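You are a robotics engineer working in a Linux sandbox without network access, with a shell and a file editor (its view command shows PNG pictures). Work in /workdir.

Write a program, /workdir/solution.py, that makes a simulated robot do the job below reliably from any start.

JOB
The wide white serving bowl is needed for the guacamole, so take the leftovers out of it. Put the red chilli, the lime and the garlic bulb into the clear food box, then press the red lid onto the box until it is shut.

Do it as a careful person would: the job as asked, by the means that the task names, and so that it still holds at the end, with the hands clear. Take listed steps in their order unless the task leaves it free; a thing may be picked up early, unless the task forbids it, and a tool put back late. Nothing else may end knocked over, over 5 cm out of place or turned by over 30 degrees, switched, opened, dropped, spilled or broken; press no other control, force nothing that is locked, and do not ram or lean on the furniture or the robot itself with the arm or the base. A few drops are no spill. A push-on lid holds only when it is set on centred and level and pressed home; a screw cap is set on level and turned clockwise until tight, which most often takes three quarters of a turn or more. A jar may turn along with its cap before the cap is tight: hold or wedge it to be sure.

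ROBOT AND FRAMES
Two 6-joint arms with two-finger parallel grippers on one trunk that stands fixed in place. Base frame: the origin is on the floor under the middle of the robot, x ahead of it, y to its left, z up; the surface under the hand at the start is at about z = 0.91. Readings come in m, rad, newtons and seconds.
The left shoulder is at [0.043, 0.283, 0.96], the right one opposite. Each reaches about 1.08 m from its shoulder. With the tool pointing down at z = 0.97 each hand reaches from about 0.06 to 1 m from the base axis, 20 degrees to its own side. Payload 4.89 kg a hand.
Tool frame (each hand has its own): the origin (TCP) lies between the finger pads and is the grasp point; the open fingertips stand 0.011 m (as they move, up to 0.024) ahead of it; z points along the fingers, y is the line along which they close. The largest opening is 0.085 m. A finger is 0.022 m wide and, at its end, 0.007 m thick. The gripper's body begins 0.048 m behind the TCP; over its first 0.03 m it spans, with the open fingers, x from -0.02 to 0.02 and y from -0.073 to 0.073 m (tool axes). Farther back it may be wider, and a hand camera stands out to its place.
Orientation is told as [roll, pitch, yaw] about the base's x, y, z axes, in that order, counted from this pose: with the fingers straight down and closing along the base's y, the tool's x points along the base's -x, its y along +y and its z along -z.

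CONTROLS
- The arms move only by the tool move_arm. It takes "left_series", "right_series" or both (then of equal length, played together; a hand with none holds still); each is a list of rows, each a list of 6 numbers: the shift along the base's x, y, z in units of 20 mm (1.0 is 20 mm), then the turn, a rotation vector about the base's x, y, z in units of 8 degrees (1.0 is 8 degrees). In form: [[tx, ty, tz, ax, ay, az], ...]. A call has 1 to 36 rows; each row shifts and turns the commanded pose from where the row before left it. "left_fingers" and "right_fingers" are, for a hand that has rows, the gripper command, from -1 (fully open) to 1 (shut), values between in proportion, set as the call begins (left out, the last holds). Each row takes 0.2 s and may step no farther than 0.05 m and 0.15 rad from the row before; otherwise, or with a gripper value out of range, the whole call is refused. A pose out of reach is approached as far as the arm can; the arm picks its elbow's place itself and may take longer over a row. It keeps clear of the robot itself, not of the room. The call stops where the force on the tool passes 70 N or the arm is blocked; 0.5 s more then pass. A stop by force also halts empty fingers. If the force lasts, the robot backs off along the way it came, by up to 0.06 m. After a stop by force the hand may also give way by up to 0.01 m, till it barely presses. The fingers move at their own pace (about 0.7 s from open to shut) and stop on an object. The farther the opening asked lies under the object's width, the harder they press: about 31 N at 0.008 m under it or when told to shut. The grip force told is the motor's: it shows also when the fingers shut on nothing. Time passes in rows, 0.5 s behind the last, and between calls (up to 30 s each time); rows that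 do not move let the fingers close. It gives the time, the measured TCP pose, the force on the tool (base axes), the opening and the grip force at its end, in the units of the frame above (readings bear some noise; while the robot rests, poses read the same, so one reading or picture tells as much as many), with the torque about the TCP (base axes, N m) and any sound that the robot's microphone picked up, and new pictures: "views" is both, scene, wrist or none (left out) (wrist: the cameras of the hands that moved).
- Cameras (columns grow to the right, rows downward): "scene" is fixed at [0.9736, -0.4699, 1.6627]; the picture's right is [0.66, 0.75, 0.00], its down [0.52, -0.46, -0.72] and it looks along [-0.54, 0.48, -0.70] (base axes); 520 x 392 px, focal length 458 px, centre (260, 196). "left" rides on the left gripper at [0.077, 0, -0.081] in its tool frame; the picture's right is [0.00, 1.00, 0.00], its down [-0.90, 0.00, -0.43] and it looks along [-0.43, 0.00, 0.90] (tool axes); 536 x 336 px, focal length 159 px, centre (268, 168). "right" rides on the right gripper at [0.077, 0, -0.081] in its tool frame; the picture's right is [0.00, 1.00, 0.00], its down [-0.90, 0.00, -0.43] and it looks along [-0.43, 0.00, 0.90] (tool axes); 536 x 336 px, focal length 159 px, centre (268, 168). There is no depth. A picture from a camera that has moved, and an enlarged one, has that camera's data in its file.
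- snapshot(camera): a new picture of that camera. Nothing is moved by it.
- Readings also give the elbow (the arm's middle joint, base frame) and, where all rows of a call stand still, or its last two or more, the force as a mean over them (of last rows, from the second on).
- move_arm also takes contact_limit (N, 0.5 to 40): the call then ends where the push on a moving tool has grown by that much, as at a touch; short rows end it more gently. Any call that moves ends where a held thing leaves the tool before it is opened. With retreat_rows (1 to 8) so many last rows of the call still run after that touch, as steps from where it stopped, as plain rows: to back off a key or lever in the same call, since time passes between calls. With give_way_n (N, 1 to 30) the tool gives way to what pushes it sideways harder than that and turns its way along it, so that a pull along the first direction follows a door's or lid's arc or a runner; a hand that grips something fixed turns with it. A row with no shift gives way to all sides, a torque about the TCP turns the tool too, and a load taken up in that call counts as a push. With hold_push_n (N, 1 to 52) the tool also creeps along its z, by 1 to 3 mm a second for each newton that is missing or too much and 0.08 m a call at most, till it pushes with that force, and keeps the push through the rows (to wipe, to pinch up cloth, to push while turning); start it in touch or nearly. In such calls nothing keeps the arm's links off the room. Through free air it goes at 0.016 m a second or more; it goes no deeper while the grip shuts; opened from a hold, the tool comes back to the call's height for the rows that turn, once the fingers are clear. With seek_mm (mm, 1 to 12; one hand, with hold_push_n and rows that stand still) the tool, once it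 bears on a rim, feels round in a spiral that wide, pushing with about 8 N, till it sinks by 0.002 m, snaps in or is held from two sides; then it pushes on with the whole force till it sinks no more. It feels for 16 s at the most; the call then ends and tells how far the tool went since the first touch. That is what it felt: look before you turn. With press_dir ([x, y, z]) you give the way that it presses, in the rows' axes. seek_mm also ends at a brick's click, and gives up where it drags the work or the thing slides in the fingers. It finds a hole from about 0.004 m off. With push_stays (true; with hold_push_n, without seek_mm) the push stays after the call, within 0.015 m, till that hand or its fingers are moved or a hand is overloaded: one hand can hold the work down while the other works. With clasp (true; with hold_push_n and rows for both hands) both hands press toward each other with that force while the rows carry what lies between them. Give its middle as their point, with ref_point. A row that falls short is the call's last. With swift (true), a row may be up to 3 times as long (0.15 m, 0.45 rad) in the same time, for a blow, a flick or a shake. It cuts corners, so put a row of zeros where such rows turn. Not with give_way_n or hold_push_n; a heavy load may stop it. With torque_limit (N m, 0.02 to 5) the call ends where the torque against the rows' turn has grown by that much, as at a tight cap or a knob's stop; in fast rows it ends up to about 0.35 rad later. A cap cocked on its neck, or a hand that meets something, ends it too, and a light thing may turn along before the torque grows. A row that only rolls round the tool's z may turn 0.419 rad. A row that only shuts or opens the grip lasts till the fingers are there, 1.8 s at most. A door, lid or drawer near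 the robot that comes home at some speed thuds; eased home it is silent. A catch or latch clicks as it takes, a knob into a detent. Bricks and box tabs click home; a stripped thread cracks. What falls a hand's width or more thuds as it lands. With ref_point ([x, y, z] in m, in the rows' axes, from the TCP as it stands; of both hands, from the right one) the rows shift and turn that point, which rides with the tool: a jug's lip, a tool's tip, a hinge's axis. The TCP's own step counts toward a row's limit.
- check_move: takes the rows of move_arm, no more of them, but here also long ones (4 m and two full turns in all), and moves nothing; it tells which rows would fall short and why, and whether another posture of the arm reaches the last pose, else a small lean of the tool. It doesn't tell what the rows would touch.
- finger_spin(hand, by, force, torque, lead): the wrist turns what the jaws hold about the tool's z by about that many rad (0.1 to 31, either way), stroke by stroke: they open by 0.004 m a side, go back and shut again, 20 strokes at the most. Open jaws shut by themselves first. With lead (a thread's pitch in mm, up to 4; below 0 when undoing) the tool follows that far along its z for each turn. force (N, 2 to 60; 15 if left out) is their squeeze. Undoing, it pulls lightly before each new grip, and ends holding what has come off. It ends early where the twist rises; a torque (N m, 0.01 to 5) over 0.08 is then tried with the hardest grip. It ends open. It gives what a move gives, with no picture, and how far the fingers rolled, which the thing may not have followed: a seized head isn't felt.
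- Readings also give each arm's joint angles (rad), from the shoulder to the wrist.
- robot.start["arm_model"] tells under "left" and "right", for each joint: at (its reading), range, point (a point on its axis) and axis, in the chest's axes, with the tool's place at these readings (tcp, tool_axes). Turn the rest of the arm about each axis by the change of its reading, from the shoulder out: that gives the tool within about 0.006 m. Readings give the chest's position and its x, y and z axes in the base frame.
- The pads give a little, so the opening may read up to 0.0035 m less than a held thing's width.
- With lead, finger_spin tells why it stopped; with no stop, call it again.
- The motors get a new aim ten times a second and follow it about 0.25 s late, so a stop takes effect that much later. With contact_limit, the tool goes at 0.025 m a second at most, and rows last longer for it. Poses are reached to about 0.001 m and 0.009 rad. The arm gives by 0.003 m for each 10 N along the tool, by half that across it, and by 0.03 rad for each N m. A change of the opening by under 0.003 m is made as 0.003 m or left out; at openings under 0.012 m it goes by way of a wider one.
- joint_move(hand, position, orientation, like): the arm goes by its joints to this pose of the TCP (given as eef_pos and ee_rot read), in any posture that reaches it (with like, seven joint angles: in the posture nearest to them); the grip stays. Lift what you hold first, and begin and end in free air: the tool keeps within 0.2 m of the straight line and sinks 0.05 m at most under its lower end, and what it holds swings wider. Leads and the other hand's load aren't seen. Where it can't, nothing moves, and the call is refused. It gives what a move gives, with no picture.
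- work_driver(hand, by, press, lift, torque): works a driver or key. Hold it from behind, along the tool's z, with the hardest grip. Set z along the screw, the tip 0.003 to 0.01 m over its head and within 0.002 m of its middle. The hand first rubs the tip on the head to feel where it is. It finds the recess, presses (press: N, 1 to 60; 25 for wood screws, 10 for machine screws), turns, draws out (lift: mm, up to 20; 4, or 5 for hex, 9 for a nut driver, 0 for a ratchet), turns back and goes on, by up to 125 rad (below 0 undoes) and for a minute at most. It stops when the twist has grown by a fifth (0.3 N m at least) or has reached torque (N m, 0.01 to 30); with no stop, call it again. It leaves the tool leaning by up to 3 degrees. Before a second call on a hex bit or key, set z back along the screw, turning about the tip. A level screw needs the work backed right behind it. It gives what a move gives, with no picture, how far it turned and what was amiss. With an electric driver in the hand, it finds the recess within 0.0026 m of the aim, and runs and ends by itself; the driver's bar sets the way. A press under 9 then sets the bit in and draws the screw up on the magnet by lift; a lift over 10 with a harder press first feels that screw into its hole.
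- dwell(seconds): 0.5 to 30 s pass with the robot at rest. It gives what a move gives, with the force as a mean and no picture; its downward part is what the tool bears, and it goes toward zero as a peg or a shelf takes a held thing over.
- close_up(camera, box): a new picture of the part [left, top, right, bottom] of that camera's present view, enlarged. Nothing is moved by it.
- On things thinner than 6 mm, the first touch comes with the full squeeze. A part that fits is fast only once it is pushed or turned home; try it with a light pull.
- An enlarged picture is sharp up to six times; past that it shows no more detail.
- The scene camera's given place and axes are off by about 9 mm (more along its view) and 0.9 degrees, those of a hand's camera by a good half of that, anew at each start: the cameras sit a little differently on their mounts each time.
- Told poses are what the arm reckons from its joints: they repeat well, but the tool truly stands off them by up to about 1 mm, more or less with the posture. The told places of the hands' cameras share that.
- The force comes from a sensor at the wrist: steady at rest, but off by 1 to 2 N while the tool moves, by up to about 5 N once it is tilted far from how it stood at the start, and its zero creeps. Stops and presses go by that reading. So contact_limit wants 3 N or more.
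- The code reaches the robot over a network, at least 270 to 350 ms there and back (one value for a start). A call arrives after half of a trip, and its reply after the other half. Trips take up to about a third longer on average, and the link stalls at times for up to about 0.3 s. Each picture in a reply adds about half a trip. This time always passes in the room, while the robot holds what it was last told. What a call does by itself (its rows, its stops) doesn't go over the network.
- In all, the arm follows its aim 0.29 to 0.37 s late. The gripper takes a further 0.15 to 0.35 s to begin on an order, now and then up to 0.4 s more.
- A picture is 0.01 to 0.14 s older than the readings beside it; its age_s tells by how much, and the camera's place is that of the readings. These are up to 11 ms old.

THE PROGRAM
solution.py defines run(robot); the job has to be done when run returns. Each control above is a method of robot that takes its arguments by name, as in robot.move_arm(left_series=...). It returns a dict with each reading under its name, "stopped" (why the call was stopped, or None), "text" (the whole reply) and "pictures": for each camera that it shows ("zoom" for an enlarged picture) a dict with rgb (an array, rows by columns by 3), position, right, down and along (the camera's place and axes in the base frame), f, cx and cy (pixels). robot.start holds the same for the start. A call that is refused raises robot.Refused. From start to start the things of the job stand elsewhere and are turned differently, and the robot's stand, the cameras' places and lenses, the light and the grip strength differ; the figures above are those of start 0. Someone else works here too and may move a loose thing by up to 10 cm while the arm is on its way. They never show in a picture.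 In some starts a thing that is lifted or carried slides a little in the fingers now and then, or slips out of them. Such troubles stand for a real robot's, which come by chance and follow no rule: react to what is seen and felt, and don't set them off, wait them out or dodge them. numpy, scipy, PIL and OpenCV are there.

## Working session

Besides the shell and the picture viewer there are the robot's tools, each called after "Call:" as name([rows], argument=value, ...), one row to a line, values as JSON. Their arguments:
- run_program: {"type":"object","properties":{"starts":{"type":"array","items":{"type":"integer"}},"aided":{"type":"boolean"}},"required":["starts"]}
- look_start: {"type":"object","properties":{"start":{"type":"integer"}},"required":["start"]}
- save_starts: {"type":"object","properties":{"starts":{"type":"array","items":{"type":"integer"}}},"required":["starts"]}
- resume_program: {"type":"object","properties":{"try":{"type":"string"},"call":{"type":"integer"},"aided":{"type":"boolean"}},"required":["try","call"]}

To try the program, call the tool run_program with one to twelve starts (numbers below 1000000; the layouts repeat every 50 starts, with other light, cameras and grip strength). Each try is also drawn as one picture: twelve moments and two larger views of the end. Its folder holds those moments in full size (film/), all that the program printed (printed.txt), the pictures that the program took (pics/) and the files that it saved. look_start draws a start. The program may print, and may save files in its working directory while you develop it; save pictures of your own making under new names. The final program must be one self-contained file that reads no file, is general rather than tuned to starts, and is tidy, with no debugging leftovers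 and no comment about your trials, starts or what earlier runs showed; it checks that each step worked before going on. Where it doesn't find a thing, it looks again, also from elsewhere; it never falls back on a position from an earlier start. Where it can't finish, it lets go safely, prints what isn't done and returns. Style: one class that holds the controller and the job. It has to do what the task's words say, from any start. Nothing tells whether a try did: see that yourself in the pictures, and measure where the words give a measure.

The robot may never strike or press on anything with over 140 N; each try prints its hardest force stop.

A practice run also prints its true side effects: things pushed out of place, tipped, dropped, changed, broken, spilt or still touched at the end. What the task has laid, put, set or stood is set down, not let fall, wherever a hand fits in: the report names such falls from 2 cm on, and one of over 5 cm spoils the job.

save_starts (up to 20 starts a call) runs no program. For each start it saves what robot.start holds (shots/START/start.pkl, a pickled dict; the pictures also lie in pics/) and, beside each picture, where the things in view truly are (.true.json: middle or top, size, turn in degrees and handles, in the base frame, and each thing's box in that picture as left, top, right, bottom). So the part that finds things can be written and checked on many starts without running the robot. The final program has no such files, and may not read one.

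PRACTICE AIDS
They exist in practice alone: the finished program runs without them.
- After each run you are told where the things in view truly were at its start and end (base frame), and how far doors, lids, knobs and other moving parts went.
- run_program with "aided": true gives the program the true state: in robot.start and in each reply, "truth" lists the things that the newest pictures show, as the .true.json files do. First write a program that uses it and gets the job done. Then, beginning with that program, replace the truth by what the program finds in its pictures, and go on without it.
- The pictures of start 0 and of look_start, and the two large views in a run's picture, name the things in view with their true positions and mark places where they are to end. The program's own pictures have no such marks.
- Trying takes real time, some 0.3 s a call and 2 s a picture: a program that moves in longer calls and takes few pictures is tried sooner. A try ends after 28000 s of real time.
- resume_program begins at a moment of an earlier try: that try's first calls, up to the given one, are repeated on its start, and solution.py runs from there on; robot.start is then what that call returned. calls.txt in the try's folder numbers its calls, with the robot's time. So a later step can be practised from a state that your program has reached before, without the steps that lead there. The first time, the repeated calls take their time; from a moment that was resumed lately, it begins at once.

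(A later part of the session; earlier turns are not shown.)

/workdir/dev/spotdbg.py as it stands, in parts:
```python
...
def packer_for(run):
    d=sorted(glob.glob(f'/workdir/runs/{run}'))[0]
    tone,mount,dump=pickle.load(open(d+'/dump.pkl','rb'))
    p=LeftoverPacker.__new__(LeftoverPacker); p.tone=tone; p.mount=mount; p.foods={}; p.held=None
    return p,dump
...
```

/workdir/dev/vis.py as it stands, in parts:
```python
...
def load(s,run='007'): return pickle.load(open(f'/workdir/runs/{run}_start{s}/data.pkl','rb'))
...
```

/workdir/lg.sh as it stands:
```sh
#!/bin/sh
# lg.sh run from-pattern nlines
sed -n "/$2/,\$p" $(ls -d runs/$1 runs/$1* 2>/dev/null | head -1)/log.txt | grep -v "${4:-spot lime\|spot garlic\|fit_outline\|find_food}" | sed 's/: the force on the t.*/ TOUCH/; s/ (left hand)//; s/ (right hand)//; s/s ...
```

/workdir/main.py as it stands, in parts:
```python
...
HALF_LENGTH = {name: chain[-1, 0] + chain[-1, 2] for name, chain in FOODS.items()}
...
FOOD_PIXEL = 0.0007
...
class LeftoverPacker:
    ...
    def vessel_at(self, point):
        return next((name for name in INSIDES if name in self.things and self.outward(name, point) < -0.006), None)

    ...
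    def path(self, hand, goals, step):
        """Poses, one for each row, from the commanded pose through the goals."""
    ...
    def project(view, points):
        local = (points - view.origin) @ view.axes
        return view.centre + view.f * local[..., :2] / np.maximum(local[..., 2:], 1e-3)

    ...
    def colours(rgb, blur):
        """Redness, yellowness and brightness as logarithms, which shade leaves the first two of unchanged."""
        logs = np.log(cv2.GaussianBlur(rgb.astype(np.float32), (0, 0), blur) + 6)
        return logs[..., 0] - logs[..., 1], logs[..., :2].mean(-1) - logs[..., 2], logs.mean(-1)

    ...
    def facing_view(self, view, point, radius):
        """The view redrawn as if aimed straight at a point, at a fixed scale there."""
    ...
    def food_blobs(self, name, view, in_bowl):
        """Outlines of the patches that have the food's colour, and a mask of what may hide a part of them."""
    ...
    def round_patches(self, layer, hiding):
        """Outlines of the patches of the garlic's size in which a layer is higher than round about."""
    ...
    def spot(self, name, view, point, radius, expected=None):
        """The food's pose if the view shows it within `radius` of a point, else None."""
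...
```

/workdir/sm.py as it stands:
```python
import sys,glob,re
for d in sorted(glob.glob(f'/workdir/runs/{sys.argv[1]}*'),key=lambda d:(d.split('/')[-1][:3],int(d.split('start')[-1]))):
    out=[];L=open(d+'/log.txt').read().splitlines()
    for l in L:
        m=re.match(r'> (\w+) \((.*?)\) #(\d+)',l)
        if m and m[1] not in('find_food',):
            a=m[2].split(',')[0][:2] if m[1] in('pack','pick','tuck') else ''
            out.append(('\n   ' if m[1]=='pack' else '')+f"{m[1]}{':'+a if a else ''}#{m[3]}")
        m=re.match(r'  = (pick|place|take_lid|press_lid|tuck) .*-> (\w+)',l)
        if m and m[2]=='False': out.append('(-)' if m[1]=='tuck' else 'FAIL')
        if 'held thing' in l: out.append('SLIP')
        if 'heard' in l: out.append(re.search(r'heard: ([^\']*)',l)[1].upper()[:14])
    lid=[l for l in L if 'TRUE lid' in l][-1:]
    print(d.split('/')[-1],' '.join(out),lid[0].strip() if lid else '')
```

Call:
run_program(starts=[119,106,111,122,123,124], aided=true)

```text
start 119: the program ran to its end; ended at 430 s after 203 calls; force stops 0; side effects: none; picture: runs/068_start119/film.png
truly, at the start (base frame, m): chilli middle [0.694, 0.204, 0.928], turned -108.0 degrees; food box middle [0.69, -0.049, 0.94], turned -166.0 degrees; lime middle [0.665, 0.227, 0.941], turned -34.0 degrees; garlic bulb middle [0.645, 0.183, 0.948], turned -41.0 degrees; serving bowl middle [0.69, 0.2, 0.96], turned -90.0 degrees; lid middle [0.689, -0.21, 0.918], turned -90.0 degrees
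truly, at the end (base frame, m): chilli middle [0.681, 0.005, 0.921], turned 13.0 degrees; food box middle [0.686, -0.019, 0.94], turned -169.0 degrees; lime middle [0.712, -0.019, 0.938], turned -97.0 degrees; garlic bulb middle [0.659, -0.027, 0.942], turned -95.0 degrees
sim time 429.8 calls 203

start 106: the program ran to its end; ended at 412 s after 195 calls; force stops 0; side effects: none; picture: runs/068_start106/film.png
truly, at the start (base frame, m): chilli middle [0.744, 0.154, 0.928], turned -108.0 degrees; food box middle [0.671, -0.142, 0.94], turned -111.0 degrees; lime middle [0.715, 0.177, 0.941], turned -34.0 degrees; garlic bulb middle [0.695, 0.133, 0.948], turned -41.0 degrees; serving bowl middle [0.74, 0.15, 0.96], turned -90.0 degrees
truly, at the end (base frame, m): chilli middle [0.695, -0.151, 0.925], turned 74.0 degrees; food box middle [0.67, -0.145, 0.94], turned -111.0 degrees; lime middle [0.67, -0.125, 0.939], turned -179.0 degrees; garlic bulb middle [0.652, -0.178, 0.94], turned -103.0 degrees; potato masher middle [0.76, 0.52, 0.94], turned -90.0 degrees
sim time 411.6 calls 195

start 111: the program ran to its end; ended at 361 s after 174 calls; force stops 0; side effects: none; picture: runs/068_start111/film.png
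truly, at the start (base frame, m): chilli middle [0.744, 0.254, 0.928], turned -108.0 degrees; food box middle [0.57, 0.022, 0.94], turned 85.0 degrees; lime middle [0.715, 0.277, 0.941], turned -34.0 degrees; garlic bulb middle [0.695, 0.233, 0.948], turned -41.0 degrees; lid middle [0.593, -0.16, 0.918], turned -90.0 degrees; serving bowl middle [0.74, 0.25, 0.96], turned -90.0 degrees
truly, at the end (base frame, m): chilli middle [0.593, 0.048, 0.921], turned -90.0 degrees; food box middle [0.568, 0.047, 0.94], turned 85.0 degrees; lime middle [0.563, 0.028, 0.938], turned -169.0 degrees
truly, parts that move: fourth worktop cupboard drawer slides from 0 (shut) to 340 (open) mm: 0 at the start, 0 to 0 on the way, 0 at the end; third worktop cupboard drawer slides from 0 (shut) to 340 (open) mm: 0 at the start, 0 to 0 on the way, 0 at the end
sim time 361.3 calls 174

start 122: the program ran to its end; ended at 528 s after 224 calls; force stops 0; side effects: none; picture: runs/068_start122/film.png
truly, at the start (base frame, m): chilli middle [0.644, 0.204, 0.928], turned -108.0 degrees; food box middle [0.742, -0.067, 0.94], turned 68.0 degrees; lime middle [0.615, 0.227, 0.941], turned -34.0 degrees; garlic bulb middle [0.595, 0.183, 0.948], turned -41.0 degrees; serving bowl middle [0.64, 0.2, 0.96], turned -90.0 degrees; lid middle [0.58, -0.171, 0.918], turned -90.0 degrees
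truly, at the end (base frame, m): chilli middle [0.765, -0.075, 0.922], turned -112.0 degrees; food box middle [0.742, -0.066, 0.94], turned 69.0 degrees; lime middle [0.732, -0.082, 0.938], turned -159.0 degrees; garlic bulb middle [0.75, -0.028, 0.94], turned -31.0 degrees; potato masher middle [0.66, 0.57, 0.94], turned -90.0 degrees; fork middle [0.74, 0.57, 0.921], turned -90.0 degrees
Stopped, because no hand reaches both the lid and the box. Not done: lid.
sim time 527.4 calls 224

start 123: the program ran to its end; ended at 833 s after 405 calls; force stops 0; side effects: none; picture: runs/068_start123/film.png
truly, at the start (base frame, m): chilli middle [0.694, 0.204, 0.928], turned -108.0 degrees; food box middle [0.529, -0.097, 0.94], turned -169.0 degrees; lime middle [0.665, 0.227, 0.941], turned -34.0 degrees; garlic bulb middle [0.645, 0.183, 0.948], turned -41.0 degrees; serving bowl middle [0.69, 0.2, 0.96], turned -90.0 degrees; lid middle [0.712, -0.21, 0.918], turned -90.0 degrees
truly, at the end (base frame, m): chilli middle [0.529, -0.112, 0.921], turned -114.0 degrees; food box middle [0.509, -0.102, 0.94], turned -104.0 degrees; lime middle [0.5, -0.107, 0.938], turned 130.0 degrees; garlic bulb middle [0.514, -0.065, 0.942], turned 119.0 degrees
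Stopped, because the lid would not shut. Not done: lid.
sim time 833.1 calls 405

start 124: the program ran to its end; ended at 490 s after 210 calls; force stops 0; side effects: none; picture: runs/068_start124/film.png
truly, at the start (base frame, m): chilli middle [0.644, 0.204, 0.928], turned -108.0 degrees; food box middle [0.43, -0.097, 0.94], turned 6.0 degrees; lime middle [0.615, 0.227, 0.941], turned -34.0 degrees; garlic bulb middle [0.595, 0.183, 0.948], turned -41.0 degrees; lid middle [0.58, -0.324, 0.918], turned -90.0 degrees; serving bowl middle [0.64, 0.2, 0.96], turned -90.0 degrees; black phone middle [0.778, -0.254, 0.914], turned -85.0 degrees
truly, at the end (base frame, m): chilli middle [0.433, -0.122, 0.923], turned -169.0 degrees; food box middle [0.429, -0.099, 0.94], turned 7.0 degrees; lime middle [0.407, -0.098, 0.937], turned 119.0 degrees; garlic bulb middle [0.743, -0.168, 0.927], turned 8.0 degrees; potato masher middle [0.66, 0.57, 0.94], turned -90.0 degrees; lid middle [0.58, -0.324, 0.918], turned -90.0 degrees; fork middle [0.74, 0.57, 0.921], turned -90.0 degrees
Stopped, because the garlic bulb was not found. Not done: garlic bulb, lid.
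sim time 489.8 calls 210
```

```bash
cd /workdir && python3 sm.py 068; ./lg.sh 068_start124 "> pack (garlic" 75 "fit_outline\|spot chilli\|spot lime\|spot garlic bulb -> None"
```

```text
068_start106 
   pack:ch#9 set_aside#16 pick:ga#16 pick:ch#31 place#39 tuck:ch#55 (-) 
   pack:li#55 pick:li#58 FAIL pick:li#66 place#74 tuck:li#97 
   pack:ga#103 pick:ga#106 place#114 take_lid#133 FAIL take_lid#137 lay_lid#143 let_go#151 take_lid#162 lay_lid#168 nudge_lid#176 press_lid#183 FAIL press_lid#190 SNAP TRUE lid ([0.67, -0.145, 0.969], -111.0, 0)
068_start111 
   pack:ch#9 set_aside#15 pick:ga#15 pick:ch#30 place#38 tuck:ch#55 tuck:ch#63 (-) 
   pack:li#63 pick:li#66 FAIL pick:li#71 place#79 tuck:li#99 
   pack:ga#105 pick:ga#108 place#116 take_lid#135 FAIL take_lid#139 lay_lid#145 nudge_lid#155 press_lid#162 FAIL press_lid#169 SNAP TRUE lid ([0.568, 0.047, 0.969], -95.0, 0)
068_start119 
   pack:ch#9 set_aside#15 pick:ga#15 pick:ch#31 place#39 tuck:ch#62 tuck:ch#70 (-) 
   pack:li#70 pick:li#73 FAIL pick:li#78 place#86 tuck:li#109 
   pack:ga#115 pick:ga#118 place#126 take_lid#142 FAIL take_lid#146 lay_lid#152 let_go#160 take_lid#171 lay_lid#177 SLIP take_lid#180 lay_lid#186 press_lid#194 FAIL press_lid#198 SNAP TRUE lid ([0.686, -0.019, 0.969], -169.0, 0)
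068_start122 
   pack:ch#9 set_aside#15 pick:ga#15 set_aside#31 pick:li#31 set_aside#46 pick:li#46 pick:ch#61 place#69 tuck:ch#92 tuck:ch#100 (-) 
   pack:li#100 pick:li#103 FAIL pick:li#108 place#116 tuck:li#139 
   pack:ga#145 pick:ga#148 place#156 take_lid#172 FAIL take_lid#176 FAIL take_lid#180 lay_lid#186 let_go#194 take_lid#205 lay_lid#211 SLIP take_lid#214 lay_lid#220 SLIP let_go#223 TRUE lid ([0.728, -0.086, 0.976], -100.0, 8)
068_start123 
   pack:ch#9 set_aside#15 pick:ga#15 pick:ch#31 place#39 tuck:ch#57 tuck:ch#65 (-) 
   pack:li#65 pick:li#68 FAIL pick:li#76 place#84 tuck:li#107 
   pack:ga#115 pick:ga#118 place#126 take_lid#142 FAIL take_lid#146 lay_lid#152 let_go#160 take_lid#171 lay_lid#177 SLIP take_lid#180 lay_lid#186 SLIP take_lid#189 lay_lid#195 let_go#203 SLIP take_lid#208 lay_lid#214 SLIP take_lid#217 FAIL take_lid#227 lay_lid#233 let_go#241 SLIP take_lid#246 FAIL take_lid#256 FAIL take_lid#266 FAIL take_lid#276 FAIL take_lid#286 FAIL take_lid#296 FAIL take_lid#306 FAIL take_lid#316 FAIL take_lid#326 FAIL take_lid#336 FAIL take_lid#346 FAIL take_lid#356 FAIL take_lid#366 FAIL take_lid#376 FAIL take_lid#386 SLIP FAIL take_lid#396 FAIL let_go#404 TRUE lid ([0.587, -0.111, 0.95], -104.0, 135)
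068_start124 
   pack:ch#9 set_aside#15 pick:ga#15 pick:ch#31 place#39 tuck:ch#73 tuck:ch#81 (-) 
   pack:li#81 pick:li#84 FAIL pick:li#89 place#97 tuck:li#117 
   pack:ga#125 pick:ga#128 place#136 SLIP FAIL search_counter#143 search_counter#181 let_go#208 TRUE lid ([0.58, -0.324, 0.918], -90.0, 0)
> pack (garlic bulb) #125
> find_food (garlic bulb,bowl) #125
#126 t=284.3 l rows=11 [0.6381, 0.2555, 1.1081] [0.004, 0.0, 1.616] w=0.0/30.4 F=[-0.3, -0.3, 0.0]   E=[1.0, -0.1, -0.4]
= spot garlic bulb -> {centre=[0.6873, 0.2246, 0.9491] axis=[0.1915, 0.9815, 0.0] bow=[-0.0, 0.0, 0.0] error=0.0009}
= find_food garlic bulb -> None
= plan_grasp garlic bulb -> {score=-0.0093 position=[0.6845, 0.2227, 0.9561] axes=R(h=-160.9,z=[-0.08, 0.12, -0.99]) opening=0.0760 width=0.0520 room=0.0050}
> pick (garlic bulb,left) #128
#129 t=293.0 l rows=13 [0.6915, 0.2112, 1.0553] [0.136, 0.031, 0.328] w=0.0765/0.0 F=[-0.1, 0.1, 0.3]   E=[-0.8, -0.1, 0.5]
= spot garlic bulb -> {centre=[0.6877, 0.225, 0.9455] axis=[0.1915, 0.9815, 0.0] bow=[-0.0, 0.0, 0.0] error=0.0007}
#131 t=298.4 l rows=19 [0.6842, 0.2223, 0.9688] [0.136, 0.033, 0.33] w=0.0765/0.0 F=[-0.1, 0.2, 0.8]   E=[-0.5, 1.0, 0.1]
#132 t=301.1 l rows=9 [0.6847, 0.2222, 0.9565] [0.136, 0.031, 0.33] w=0.0765/0.0 F=[0.1, -0.1, 0.4]   E=[0.2, -0.5, 0.4]
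#133 t=302.7 l rows=1 [0.6847, 0.2222, 0.9565] [0.136, 0.031, 0.33] w=0.0585/0.1 F=[0.1, 0.1, 0.7]   E=[0.0, 0.0, 0.0]
#134 t=303.9 l rows=1 [0.6847, 0.2222, 0.9565] [0.136, 0.031, 0.33] w=0.0585/0.0 F=[-0.1, 0.0, 0.4]   E=[0.0, 0.0, 0.0]
TRUE garlic bulb ([0.681, 0.225, 0.948], 147.0, 42)
#135 t=305.4 l rows=1 [0.6847, 0.2221, 0.9567] [0.136, 0.031, 0.33] w=0.0564/22.7 F=[0.2, 0.3, 0.6]   E=[0.0, -0.1, 0.2]
TRUE garlic bulb ([0.689, 0.214, 1.046], 147.0, 41)
#136 t=308.2 l rows=9 [0.6923, 0.2106, 1.0552] [0.136, 0.031, 0.33] w=0.0561/19.7 F=[-0.3, -0.2, -0.8]   E=[-0.2, 0.0, -0.5]
= pick garlic bulb -> True
> place () #136
= plan_release  -> {cost=0.0650 position=[0.4661, -0.09, 0.9766] over=[0.4661, -0.09, 1.0188] axes=R(h=127.0,z=[0.32, 0.24, -0.91]) opening=0.0651 fall=0.0298}
TRUE garlic bulb ([0.675, -0.118, 0.943], 130.0, 62)
#137 t=312.6 l rows=13 [0.5727, 0.0242, 1.0798] [0.042, 0.054, -0.328] w=0.0496/0.0 F=[-0.3, 0.7, -0.1] row 7: the held thing lefe  E=[110.5, 170.2, -0.2]
= place  -> False
> find_food (garlic bulb,box) #137
TRUE garlic bulb ([0.743, -0.168, 0.927], 8.0, 133)
#138 t=314.9 l rows=7 [0.4812, -0.1184, 1.0666] [0.0, -0.005, -0.327] w=0.0496/0.0 F=[0.2, 0.4, 0.4]   E=[-0.6, -0.0, -0.4]
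#141 t=319.6 l rows=12 [0.6947, 0.1807, 1.1081] [0.0, -0.004, -0.327] w=0.0496/0.0 F=[-0.6, -0.4, 0.6]   E=[0.6, -0.2, 0.0]
> search_counter (garlic bulb,[0.5759, 0.024, 1.072]) #143
#144 t=323.1 l rows=7 [0.6323, 0.0233, 1.1481] [0.004, 0.003, 0.002] w=0.0496/0.0 F=[0.4, 0.4, 0.1]   E=[-0.6, -0.5, -0.5]
= spot garlic bulb -> {centre=[0.7487, -0.1653, 0.9366] axis=[0.6129, -0.7902, 0.0] bow=[0.0, 0.0, -0.0] error=0.0023}
#146 t=328.4 l rows=14 [0.4204, 0.5607, 1.1898] [-0.001, 0.004, 0.0] w=0.0496/0.1 F=[0.0, -0.7, 0.6]   E=[0.4, 0.7, -0.2]
#147 t=332.8 r rows=17 [0.8065, -0.1646, 1.0581] [-0.002, 0.002, 0.0] w=0.0853/0.0 F=[1.0, 0.4, 0.4]   E=[0.4, 0.5, -0.6]
#149 t=337.2 r rows=14 [0.4203, -0.5599, 1.1907] [0.004, -0.004, 0.0] w=0.0853/0.0 F=[1.0, 0.3, 0.5]   E=[0.3, 0.1, 0.7]
#150 t=341.6 l rows=17 [0.608, 0.0007, 1.1496] [0.0, 0.002, 0.0] w=0.0496/0.1 F=[-0.4, 0.5, 0.3]   E=[0.4, 0.7, 0.4]
#152 t=346.1 l rows=9 [0.6072, 0.2702, 1.1496] [-0.001, 0.002, 0.0] w=0.0496/0.0 F=[0.1, -0.2, 0.0]   E=[0.2, 0.2, 0.6]
#154 t=350.7 r rows=11 [0.608, -0.2698, 1.1495] [-0.002, 0.002, 0.0] w=0.0853/0.0 F=[1.1, 0.4, 0.6]   E=[0.7, 0.0, -0.3]
#156 t=355.1 l rows=8 [0.8071, 0.2005, 1.1489] [0.0, 0.004, 0.0] w=0.0496/0.2 F=[0.5, 0.5, -0.1]   E=[-0.1, -0.1, -0.6]
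#158 t=360.1 l rows=13 [0.4206, 0.5604, 1.1895] [-0.002, 0.0, 0.0] w=0.0496/0.0 F=[0.5, 0.0, 0.7]   E=[0.5, -0.1, -0.4]
#159 t=362.6 r rows=8 [0.8073, -0.2, 1.1491] [-0.002, 0.002, 0.002] w=0.0853/0.0 F=[0.5, 0.5, 0.0]   E=[-0.4, 0.3, -0.5]
#161 t=368.0 r rows=13 [0.4203, -0.56, 1.1898] [0.004, -0.003, 0.0] w=0.0853/0.0 F=[1.3, 0.9, -0.2]   E=[0.0, -0.0, -0.3]
#162 t=371.5 l rows=13 [0.478, 0.1496, 1.1491] [-0.002, -0.002, 0.0] w=0.0496/0.1 F=[-0.4, 0.7, 0.2]   E=[0.2, -0.2, -0.1]
#164 t=376.5 l rows=11 [0.4204, 0.5601, 1.19] [-0.005, -0.002, 0.0] w=0.0496/0.0 F=[-0.2, -0.6, 0.9]   E=[-0.6, 0.5, -0.1]
#165 t=380.1 r rows=13 [0.4782, -0.1493, 1.1487] [-0.001, 0.0, 0.0] w=0.0853/0.1 F=[1.6, 0.3, 0.4]   E=[0.5, 0.9, -0.4]
THING dish of chopped cilantro [0.93, 0.68, 0.933] [0.09, 0.088, 0.046] [0.91, 0.956]
THING tomato [0.72, 0.836, 0.935] [0.066, 0.066, 0.05] [0.91, 0.96]
#167 t=384.5 l rows=9 [0.6584, 0.4798, 1.1487] [-0.002, 0.0, 0.0] w=0.0496/0.0 F=[-0.6, 0.5, 0.4]   E=[0.7, -0.2, -0.1]
#169 t=389.7 r rows=12 [0.6576, -0.4814, 1.149] [0.0, 0.002, 0.0] w=0.0853/0.1 F=[1.5, 0.8, -0.2]   E=[0.4, -0.8, -0.3]
= search_counter garlic bulb -> False
#171 t=393.9 r rows=7 [0.4187, -0.5593, 1.1898] [0.002, -0.005, 0.0] w=0.0853/0.1 F=[0.8, 0.7, 0.6]   E=[-1.3, 0.7, -0.2]
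#172 t=398.4 l rows=18 [0.4852, -0.1008, 1.0674] [-0.003, -0.004, 0.0] w=0.0496/0.1 F=[-0.5, 0.3, 0.3]   E=[-0.2, 0.0, 0.3]
#175 t=403.2 l rows=12 [0.4442, -0.1553, 1.0595] [0.0, -0.003, -1.302] w=0.0496/0.0 F=[0.4, 0.3, 0.4]   E=[0.4, 0.4, 0.1]
#177 t=407.4 l rows=12 [0.6562, 0.1429, 1.1097] [0.0, -0.002, -1.3] w=0.0496/0.1 F=[-0.7, 0.1, 0.6]   E=[0.0, -1.1, 0.7]
#180 t=412.0 l rows=12 [0.6986, 0.1987, 1.0583] [0.004, -0.002, 0.0] w=0.0496/0.0 F=[-0.1, -0.3, 0.4]   E=[0.8, 0.1, -0.7]
> search_counter (garlic bulb,[0.5759, 0.024, 1.072]) #181
#182 t=415.2 l rows=8 [0.6335, 0.0246, 1.148] [0.004, -0.004, -0.002] w=0.0496/0.1 F=[0.3, 0.4, -0.1]   E=[-0.2, 0.5, -0.3]
= spot garlic bulb -> {centre=[0.747, -0.1662, 0.9367] axis=[0.6417, -0.767, 0.0] bow=[0.0, 0.0, -0.0] error=0.0025}
#184 t=420.5 l rows=14 [0.4201, 0.5603, 1.1893] [-0.003, 0.0, -0.002] w=0.0496/0.0 F=[-0.2, -0.1, 0.4]   E=[0.1, 0.3, -0.7]
#185 t=424.9 r rows=17 [0.8049, -0.1666, 1.0589] [-0.002, 0.002, 0.0] w=0.0853/0.0 F=[0.9, 0.4, 0.7]   E=[-0.2, -0.8, -0.3]
#187 t=429.5 r rows=14 [0.4211, -0.56, 1.191] [0.004, -0.003, 0.0] w=0.0853/0.0 F=[1.3, 0.7, -0.1]   E=[0.2, 0.4, 1.1]
#188 t=433.8 l rows=17 [0.6078, 0.0009, 1.1492] [-0.002, 0.0, -0.002] w=0.0496/0.1 F=[0.0, 0.2, 0.6]   E=[0.2, 0.9, 0.7]
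#190 t=438.3 l rows=9 [0.6073, 0.2698, 1.149] [-0.003, 0.0, -0.002] w=0.0496/0.0 F=[0.2, 0.3, 0.6]   E=[0.3, -0.2, 0.0]
#192 t=442.9 r rows=11 [0.608, -0.27, 1.1485] [-0.002, 0.002, 0.0] w=0.0853/0.1 F=[0.8, 0.1, 0.0]   E=[0.6, 0.1, -0.6]
#194 t=447.5 l rows=8 [0.8066, 0.1995, 1.1495] [-0.002, 0.0, -0.002] w=0.0496/0.1 F=[0.2, 0.4, 0.2]   E=[-0.8, 0.1, 0.5]
#196 t=452.7 l rows=13 [0.4201, 0.5594, 1.1896] [-0.005, -0.002, -0.002] w=0.0496/0.0 F=[0.5, 0.0, 0.4]   E=[0.5, -0.1, -0.9]
#197 t=455.2 r rows=8 [0.8078, -0.2, 1.1488] [0.0, 0.002, 0.002] w=0.0853/0.1 F=[0.9, 0.6, 0.3]   E=[-0.1, 0.1, 0.2]
#199 t=460.8 r rows=13 [0.4201, -0.5601, 1.1892] [0.004, -0.003, 0.002] w=0.0853/0.0 F=[1.5, 0.9, 0.2]   E=[-0.7, -0.1, -0.6]
#200 t=464.4 l rows=13 [0.4773, 0.1491, 1.1494] [-0.002, 0.0, -0.002] w=0.0496/0.0 F=[-0.2, 0.5, 0.4]   E=[0.0, 0.1, 0.4]
#202 t=469.6 l rows=11 [0.4204, 0.5589, 1.1901] [-0.005, 0.0, -0.002] w=0.0496/0.0 F=[0.1, -0.5, 0.1]   E=[0.1, -0.2, -0.3]
#203 t=473.1 r rows=13 [0.4783, -0.1496, 1.1486] [-0.002, 0.0, 0.0] w=0.0853/0.0 F=[1.0, 0.1, 0.5]   E=[0.4, 0.4, 0.2]
#205 t=478.0 l rows=9 [0.658, 0.4791, 1.1491] [-0.002, 0.0, -0.002] w=0.0496/0.0 F=[-0.2, -0.3, 0.3]   E=[0.4, 0.2, 0.1]
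#207 t=483.3 r rows=12 [0.6574, -0.4801, 1.1486] [0.002, 0.002, 0.0] w=0.0853/0.1 F=[1.0, 0.5, 0.0]   E=[0.4, 0.6, -0.8]
= search_counter garlic bulb -> False
> let_go () #208
= let_go  -> None
#209 t=487.4 l rows=7 [0.4196, 0.56, 1.1893] [-0.004, -0.003, -0.001] w=0.0496/0.0 F=[0.5, 0.2, 0.7]   E=[-0.6, 0.0, -0.5]
```

View /workdir/runs/068_start124/film.png

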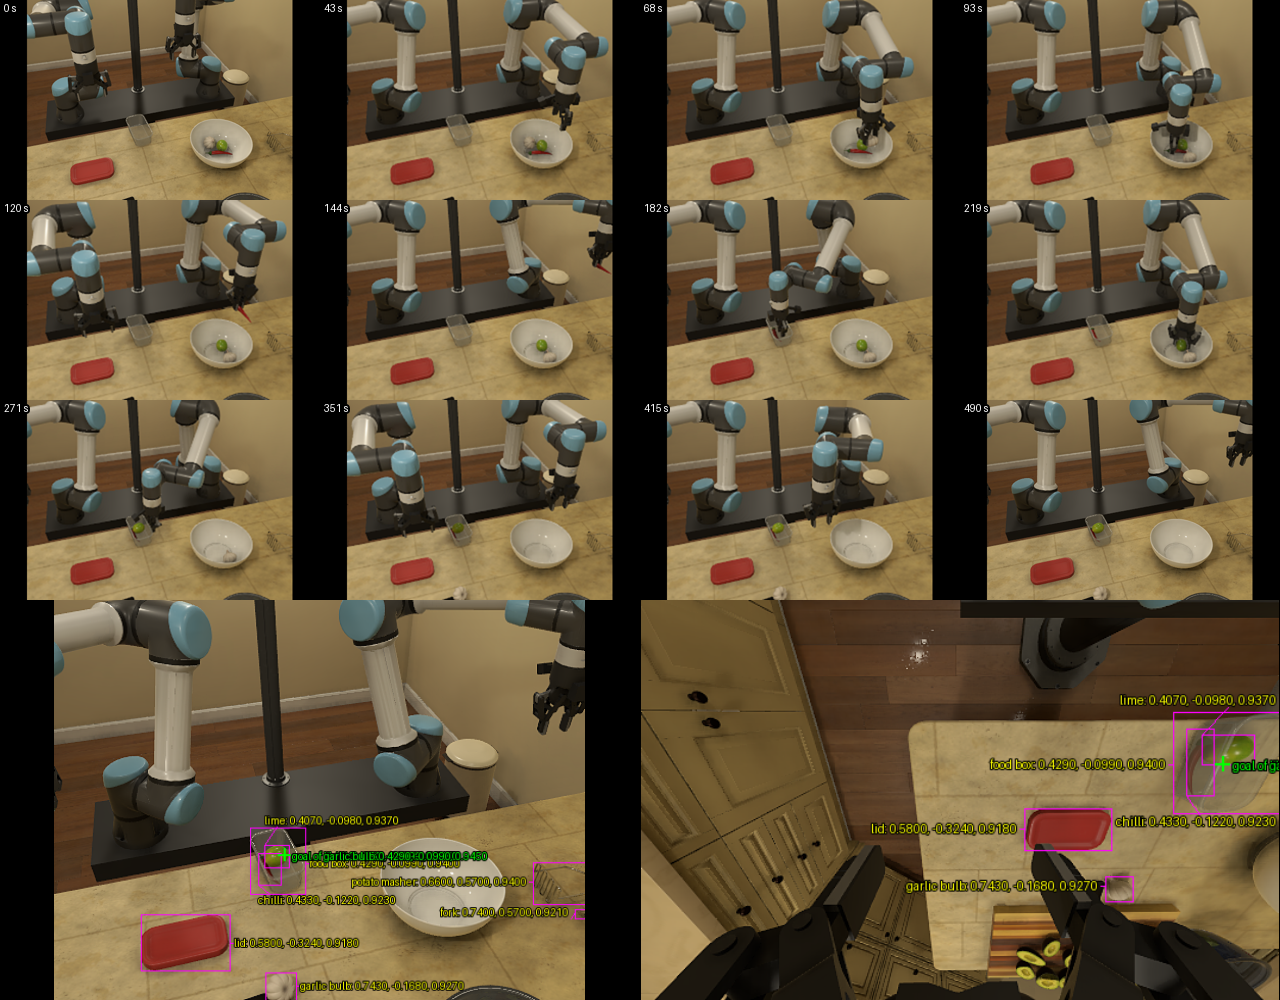

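```bash
cd /workdir && cat dev/spotdbg.py; grep -n "^14[3-9]\|^18[2-6]" runs/068_start124/calls.txt | cut -c1-80
```

```text
import sys,pickle,glob
sys.path.insert(0,'/workdir')
import numpy as np, cv2
import main
from main import *
def packer_for(run):
    d=sorted(glob.glob(f'/workdir/runs/{run}'))[0]
    tone,mount,dump=pickle.load(open(d+'/dump.pkl','rb'))
    p=LeftoverPacker.__new__(LeftoverPacker); p.tone=tone; p.mount=mount; p.foods={}; p.held=None
    return p,dump
if __name__=="__main__":
    p,dump=packer_for(sys.argv[1]); food=sys.argv[2]; calls=[int(x) for x in sys.argv[3:]]
    tiles=[]
    for name,a,k,out,n,things,truth in dump:
        if name=='spot' and a[0].startswith(food) and n in calls:
            p.things=things
            nm,view,point,radius=a[:4]
            v=p.facing_view(view,point,radius+HALF_LENGTH[nm]+0.02)
            outl,hiding=p.food_blobs(nm,v,p.vessel_at(point)=='bowl')
            im=v.rgb.copy(); im2=v.rgb.copy(); im2[hiding]=(0,0,255)
            for o in outl: cv2.polylines(im2,[o],True,(255,0,0),1)
            r=p.spot(*a,**k)
            print(n,len(outl),r)
            tiles.append(np.vstack([cv2.resize(im,(330,330)),cv2.resize(im2,(330,330))]))
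    cv2.imwrite('/workdir/v/spot.png',np.hstack(tiles)[...,::-1])
143:143 320.5 s close_up
144:144 323.1 s move_arm
145:145 323.5 s snapshot
146:146 328.4 s move_arm
147:147 332.8 s move_arm
148:148 333.1 s close_up
149:149 337.2 s move_arm
182:182 415.2 s move_arm
183:183 415.5 s snapshot
184:184 420.5 s move_arm
185:185 424.9 s move_arm
186:186 425.3 s close_up
```

```bash
cd /workdir && python3 dev/spotdbg.py 068_start124 garlic 148 186
```

```text
148 0 None
148 0 None
186 0 None
186 0 None
```

View /workdir/v/spot.png

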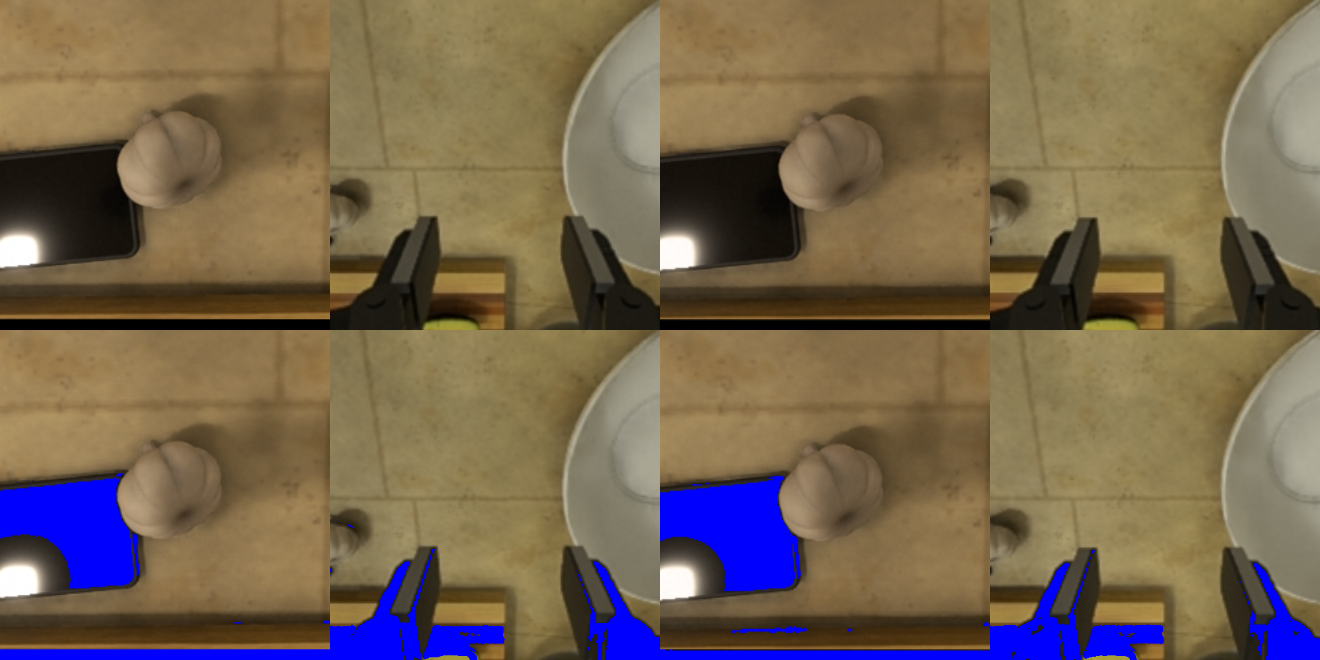

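```bash
cd /workdir && cat > /tmp/g.py <<'E'
import sys; sys.path.insert(0,'/workdir/dev')
from spotdbg import *
p,dump=packer_for('068_start124')
print(p.tone)
tiles=[]
for name,a,k,out,n,things,truth in dump:
    if name=='spot' and a[0].startswith('garlic') and n in (148,186,160) and a[3]<0.1:
        p.things=things
        nm,view,point,radius=a[:4]
        v=p.facing_view(view,point,radius+HALF_LENGTH[nm]+0.02)
        tone=p.tone[v.camera]
        red, yellow, bright = (layer - level for layer, level in zip(p.colours(v.rgb, 1.0), (tone.red, tone.yellow, tone.bright)))
        pink=red-0.3*yellow
        _,hiding=p.food_blobs(nm,v,False)
        o=p.round_patches(np.clip(pink,-0.03,0.06)+0.02*bright,hiding)
        c=pink.shape[0]//2
        print(n,len(o),'garlic',[np.round(np.median(x[c-20:c+15,c-15:c+20]),3) for x in (red,yellow,pink,bright)],'counter',[np.round(np.median(x[:60]),3) for x in (red,yellow,pink,bright)])
        for q in o:
            ins=cv2.fillPoly(np.zeros(pink.shape,np.uint8),[q],1)>0
            print('  ',ins.sum()*FOOD_PIXEL**2,np.median(pink[ins]),np.median(yellow[ins]))
        tiles.append(np.vstack([np.clip(x,0,255).astype(np.uint8) for x in (128+pink*1000,128+yellow*300)]))
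cv2.imwrite('/workdir/v/spot.png',np.hstack(tiles))
E
python3 /tmp/g.py
```

```text
{'left': namespace(red=np.float32(0.14435983), yellow=np.float32(0.55793405), bright=np.float32(4.673485)), 'right': namespace(red=np.float32(0.17889357), yellow=np.float32(0.48881102), bright=np.float32(4.823215))}
148 1 garlic [np.float32(-0.01), np.float32(-0.141), np.float32(0.033), np.float32(-0.161)] counter [np.float32(0.013), np.float32(0.003), np.float32(0.011), np.float32(-0.052)]
   0.0020349699999999997 0.03313713 -0.12817621
186 1 garlic [np.float32(-0.008), np.float32(-0.137), np.float32(0.033), np.float32(-0.236)] counter [np.float32(0.013), np.float32(0.004), np.float32(0.011), np.float32(-0.116)]
   0.00201537 0.033405878 -0.12296057
```

View /workdir/v/spot.png

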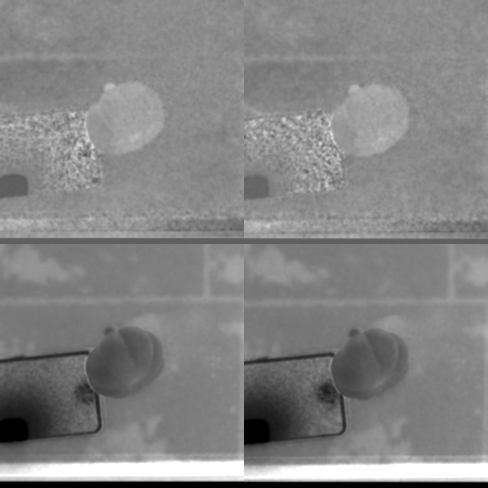

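```bash
cd /workdir && cat > dev/gstat.py <<'E'
import sys; sys.path.insert(0,'/workdir/dev')
from spotdbg import *
import os
from multiprocessing import Pool
def one(run):
    try: p,dump=packer_for(run)
    except Exception as e: return []
    rows=[]
    for item in dump:
        if len(item)!=7: return []
        name,a,k,out,n,things,truth=item
        if name=='spot' and a[0].startswith('garlic') and 'garlic bulb' in truth:
            p.things=things
            nm,view,point,radius=a[:4]
            v=p.facing_view(view,point,radius+HALF_LENGTH[nm]+0.02)
            tone=p.tone[v.camera]
            red, yellow, bright = (layer - level for layer, level in zip(p.colours(v.rgb, 1.0), (tone.red, tone.yellow, tone.bright)))
            pink=red-0.3*yellow
            ves=p.vessel_at(point)
            _,hiding=p.food_blobs(nm,v,ves=='bowl')
            o=p.round_patches((red if ves=='bowl' else np.clip(pink,-0.03,0.06))+0.02*bright,hiding)
            tp=p.project(v,np.array(truth['garlic bulb'][0],float))
            for q in o:
                ins=cv2.fillPoly(np.zeros(pink.shape,np.uint8),[q],1)>0
                if ins.sum()*FOOD_PIXEL**2<0.0011: continue
                d=np.linalg.norm(q.mean(0)-tp)*FOOD_PIXEL
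                rows.append((run,n,str(ves),len(a)>4,radius,d,float(np.median(pink[ins])),float(np.median(yellow[ins])),float(tone.yellow),float(np.median(bright[ins]))))
    return rows
runs=sorted(os.path.basename(d) for d in glob.glob('/workdir/runs/0[56]*') if os.path.exists(d+'/dump.pkl'))
with Pool(6) as P: R=sum(P.map(one,runs),[])
pickle.dump(R,open('/tmp/gstat.pkl','wb')); print(len(runs),len(R))
E
nproc; OMP_NUM_THREADS=1 timeout 550 python3 dev/gstat.py
```

```text
2
86 1079
```

```bash
cd /workdir && python3 - <<'E'
import pickle,numpy as np
import matplotlib
E
python3 - <<'E'
import pickle,numpy as np
R=pickle.load(open('/tmp/gstat.pkl','rb'))
for ves in ('bowl','box','None'):
    for true in (True,False):
        A=np.array([r[6:] for r in R if r[2]==ves and (r[5]<0.025)==true])
        if len(A): print(ves,true,len(A),'pink',np.round(np.percentile(A[:,0],[0,2,50,98,100]),3),'yellow',np.round(np.percentile(A[:,1],[0,2,50,98,100]),3),'rel',np.round(np.percentile(A[:,1]/A[:,2],[0,2,50,98,100]),2))
print('false passing loose')
for r in R:
    if r[5]>=0.025 and r[6]>0.018 and r[7]<-0.06: print(r[:5],np.round(r[5:],3))
print('true failing')
for r in R:
    if r[5]<0.025 and not (r[6]>0.018 and r[7]<-0.15): print(r[:5],np.round(r[5:],3))
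E
```

```text
bowl True 654 pink [0.017 0.02  0.028 0.034 0.037] yellow [-0.345 -0.339 -0.325 -0.299 -0.26 ] rel [-0.63 -0.61 -0.56 -0.48 -0.43]
bowl False 74 pink [-0.009 -0.004  0.009  0.015  0.018] yellow [-0.376 -0.373 -0.32  -0.271 -0.256] rel [-0.67 -0.66 -0.55 -0.45 -0.42]
box True 102 pink [0.022 0.023 0.03  0.038 0.039] yellow [-0.32  -0.317 -0.302 -0.258 -0.182] rel [-0.6  -0.58 -0.52 -0.42 -0.32]
box False 74 pink [0.008 0.009 0.017 0.052 0.058] yellow [-0.302 -0.298 -0.125  0.178  0.18 ] rel [-0.54 -0.53 -0.22  0.3   0.31]
None True 116 pink [0.021 0.023 0.034 0.041 0.042] yellow [-0.315 -0.307 -0.259 -0.124 -0.097] rel [-0.55 -0.53 -0.45 -0.25 -0.2 ]
None False 59 pink [-0.     0.001  0.009  0.054  0.056] yellow [-0.441 -0.439 -0.107  0.23   0.506] rel [-0.79 -0.79 -0.19  0.47  1.03]
false passing loose
('056_start10', 81, 'box', False, 0.085) [ 0.348  0.018 -0.153  0.563 -0.019]
('056_start10', 105, 'box', False, 0.085) [ 0.151  0.018 -0.165  0.563  0.065]
('056_start12', 155, 'box', False, 0.085) [ 0.495  0.019 -0.161  0.561 -0.087]
('060_start12', 126, 'box', False, 0.085) [ 0.408  0.019 -0.16   0.561 -0.073]
('061_start19', 64, 'box', False, 0.085) [ 0.396  0.019 -0.167  0.575 -0.035]
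('061_start19', 105, 'box', False, 0.085) [ 0.073  0.019 -0.171  0.575 -0.119]
('061_start24', 57, 'box', False, 0.085) [ 0.569  0.047 -0.29   0.607 -0.461]
('061_start24', 72, 'box', False, 0.085) [ 0.585  0.043 -0.302  0.607 -0.421]
('061_start24', 121, 'box', False, 0.085) [ 0.116  0.044 -0.292  0.607 -0.541]
('062_start27', 55, 'box', False, 0.085) [ 0.097  0.02  -0.139  0.594 -0.23 ]
('062_start27', 55, 'box', False, 0.085) [ 0.105  0.018 -0.163  0.594 -0.247]
('062_start29', 59, 'box', False, 0.085) [ 0.366  0.022 -0.149  0.558 -0.04 ]
('062_start29', 91, 'box', False, 0.085) [ 0.377  0.023 -0.147  0.558 -0.122]
('062_start35', 28, 'bowl', False, 0.085) [ 0.092  0.018 -0.297  0.618 -0.25 ]
('062_start36', 84, 'box', False, 0.085) [ 0.541  0.024 -0.135  0.613 -0.05 ]
('062_start36', 118, 'box', False, 0.085) [ 0.143  0.024 -0.132  0.613 -0.146]
('068_start122', 145, 'box', False, 0.085) [ 0.514  0.018 -0.168  0.742  0.02 ]
('068_start124', 81, 'box', False, 0.085) [ 0.565  0.046 -0.297  0.558 -0.339]
('068_start124', 101, 'box', False, 0.085) [ 0.561  0.048 -0.295  0.558 -0.378]
('068_start124', 108, 'box', False, 0.085) [ 0.391  0.058 -0.274  0.558 -0.437]
('068_start124', 125, 'box', False, 0.085) [ 0.637  0.045 -0.299  0.558 -0.451]
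('068_start124', 157, 'None', False, 0.13) [ 1.444  0.024 -0.081  0.558  0.113]
('068_start124', 163, 'None', False, 0.13) [10.308  0.04  -0.293  0.558 -0.258]
('068_start124', 163, 'None', False, 0.13) [10.333  0.036 -0.097  0.558 -0.237]
('068_start124', 163, 'None', False, 0.13) [ 1.27   0.038 -0.29   0.558 -0.251]
('068_start124', 163, 'None', False, 0.13) [ 1.279  0.037 -0.105  0.558 -0.239]
('068_start124', 166, 'None', False, 0.13) [ 1.318  0.035 -0.149  0.489 -0.412]
('068_start124', 168, 'None', False, 0.13) [ 3.354  0.024 -0.26   0.558 -0.037]
('068_start124', 176, 'box', False, 0.085) [ 0.356  0.048 -0.285  0.558 -0.475]
('068_start124', 195, 'None', False, 0.13) [ 1.43   0.024 -0.081  0.558  0.111]
('068_start124', 201, 'None', False, 0.13) [10.319  0.038 -0.294  0.558 -0.181]
('068_start124', 201, 'None', False, 0.13) [10.34   0.036 -0.099  0.558 -0.174]
('068_start124', 201, 'None', False, 0.13) [ 1.269  0.038 -0.285  0.558 -0.184]
('068_start124', 201, 'None', False, 0.13) [ 1.277  0.036 -0.107  0.558 -0.176]
('068_start124', 204, 'None', False, 0.13) [ 1.315  0.035 -0.152  0.489 -0.318]
('068_start124', 206, 'None', False, 0.13) [ 0.678  0.02  -0.248  0.558 -0.174]
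('068_start124', 206, 'None', False, 0.13) [ 3.302  0.024 -0.258  0.558 -0.059]
('068_start124', 206, 'None', False, 0.13) [ 3.071  0.02  -0.248  0.558 -0.175]
true failing
('060_start21', 133, 'None', True, 0.03) [ 0.01   0.031 -0.126  0.436 -0.296]
('065_start106', 71, 'bowl', False, 0.085) [ 0.003  0.017 -0.328  0.586  0.08 ]
('066_start106', 71, 'bowl', False, 0.085) [ 0.006  0.017 -0.328  0.586  0.059]
('068_start124', 148, 'None', False, 0.04) [ 0.006  0.033 -0.128  0.489 -0.157]
('068_start124', 155, 'None', False, 0.13) [ 0.006  0.029 -0.126  0.489  0.073]
('068_start124', 155, 'None', False, 0.13) [ 0.006  0.029 -0.128  0.489  0.076]
('068_start124', 160, 'None', False, 0.13) [ 0.023  0.032 -0.134  0.489  0.024]
('068_start124', 166, 'None', False, 0.13) [ 0.007  0.031 -0.097  0.489 -0.035]
('068_start124', 170, 'None', False, 0.13) [ 0.008  0.029 -0.133  0.489 -0.002]
('068_start124', 170, 'None', False, 0.13) [ 0.007  0.03  -0.132  0.489 -0.007]
('068_start124', 186, 'None', False, 0.04) [ 0.006  0.033 -0.123  0.489 -0.244]
('068_start124', 193, 'None', False, 0.13) [ 0.006  0.029 -0.125  0.489  0.043]
('068_start124', 193, 'None', False, 0.13) [ 0.005  0.029 -0.125  0.489  0.041]
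('068_start124', 198, 'None', False, 0.13) [ 0.005  0.031 -0.141  0.489 -0.074]
('068_start124', 198, 'None', False, 0.13) [ 0.014  0.033 -0.129  0.489 -0.107]
('068_start124', 204, 'None', False, 0.13) [ 0.007  0.029 -0.097  0.489  0.045]
('068_start124', 208, 'None', False, 0.13) [ 0.007  0.029 -0.133  0.489  0.023]
('068_start124', 208, 'None', False, 0.13) [ 0.007  0.028 -0.133  0.489  0.036]Traceback (most recent call last):
  File "<stdin>", line 2, in <module>
ModuleNotFoundError: No module named 'matplotlib'
```

```bash
cd /workdir && python3 - <<'E'
import pickle,numpy as np
R=pickle.load(open('/tmp/gstat.pkl','rb'))
for r in R:
    if r[5]<0.025 and (r[0]=='068_start124' and r[1]>136 and r[8]>0.5 or r[0]=='060_start21'): print(r[:5],np.round(r[5:],3))
A=np.array([r[6:] for r in R if r[2]=='None' and r[5]<0.025 and r[3]])
print(np.round(A[np.argsort(A[:,2])][::5],3))
E
```

```text
('060_start21', 13, 'bowl', False, 0.085) [ 0.008  0.023 -0.329  0.569 -0.006]
('060_start21', 15, 'bowl', False, 0.012) [ 0.009  0.023 -0.339  0.569  0.066]
('060_start21', 28, 'bowl', False, 0.085) [ 0.008  0.02  -0.336  0.569  0.177]
('060_start21', 28, 'bowl', False, 0.085) [ 0.004  0.021 -0.325  0.569  0.121]
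('060_start21', 64, 'bowl', False, 0.085) [ 0.007  0.02  -0.335  0.569  0.11 ]
('060_start21', 100, 'bowl', False, 0.085) [ 0.006  0.022 -0.336  0.569  0.115]
('060_start21', 102, 'bowl', False, 0.012) [ 0.003  0.024 -0.33   0.569  0.111]
('060_start21', 112, 'box', False, 0.085) [ 0.004  0.027 -0.317  0.569  0.06 ]
('060_start21', 118, 'None', False, 0.13) [ 0.014  0.03  -0.196  0.436  0.218]
('060_start21', 118, 'None', False, 0.13) [ 0.014  0.028 -0.194  0.436  0.22 ]
('060_start21', 118, 'None', False, 0.13) [ 0.009  0.026 -0.177  0.436  0.132]
('060_start21', 118, 'None', False, 0.13) [ 0.001  0.025 -0.177  0.436  0.135]
('060_start21', 120, 'None', False, 0.04) [ 0.002  0.03  -0.168  0.436  0.013]
('060_start21', 122, 'None', False, 0.012) [ 0.005  0.03  -0.167  0.436 -0.128]
('060_start21', 133, 'None', True, 0.03) [ 0.01   0.031 -0.126  0.436 -0.296]
('060_start21', 142, 'box', False, 0.085) [ 0.003  0.027 -0.297  0.569  0.096]
('068_start124', 145, 'None', False, 0.13) [ 0.008  0.034 -0.255  0.558 -0.006]
('068_start124', 151, 'None', False, 0.13) [ 0.008  0.033 -0.264  0.558  0.094]
('068_start124', 157, 'None', False, 0.13) [ 0.006  0.033 -0.259  0.558  0.08 ]
('068_start124', 183, 'None', False, 0.13) [ 0.007  0.034 -0.251  0.558  0.009]
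('068_start124', 189, 'None', False, 0.13) [ 0.008  0.032 -0.266  0.558  0.024]
('068_start124', 189, 'None', False, 0.13) [ 0.008  0.032 -0.262  0.558  0.022]
('068_start124', 195, 'None', False, 0.13) [ 0.006  0.034 -0.264  0.558  0.079]
[[ 0.031 -0.126  0.436 -0.296]
 [ 0.039 -0.267  0.553 -0.224]
 [ 0.038 -0.199  0.556 -0.403]
 [ 0.037 -0.214  0.557 -0.425]
 [ 0.035 -0.232  0.561 -0.357]
 [ 0.036 -0.295  0.568  0.034]
 [ 0.035 -0.266  0.573 -0.175]
 [ 0.03  -0.25   0.579 -0.201]
 [ 0.035 -0.247  0.584 -0.142]
 [ 0.032 -0.284  0.586  0.017]
 [ 0.039 -0.28   0.587 -0.029]
 [ 0.034 -0.294  0.59  -0.077]
 [ 0.037 -0.268  0.598  0.014]
 [ 0.035 -0.246  0.607 -0.264]
 [ 0.031 -0.289  0.625  0.002]
 [ 0.035 -0.286  0.651 -0.181]]
```

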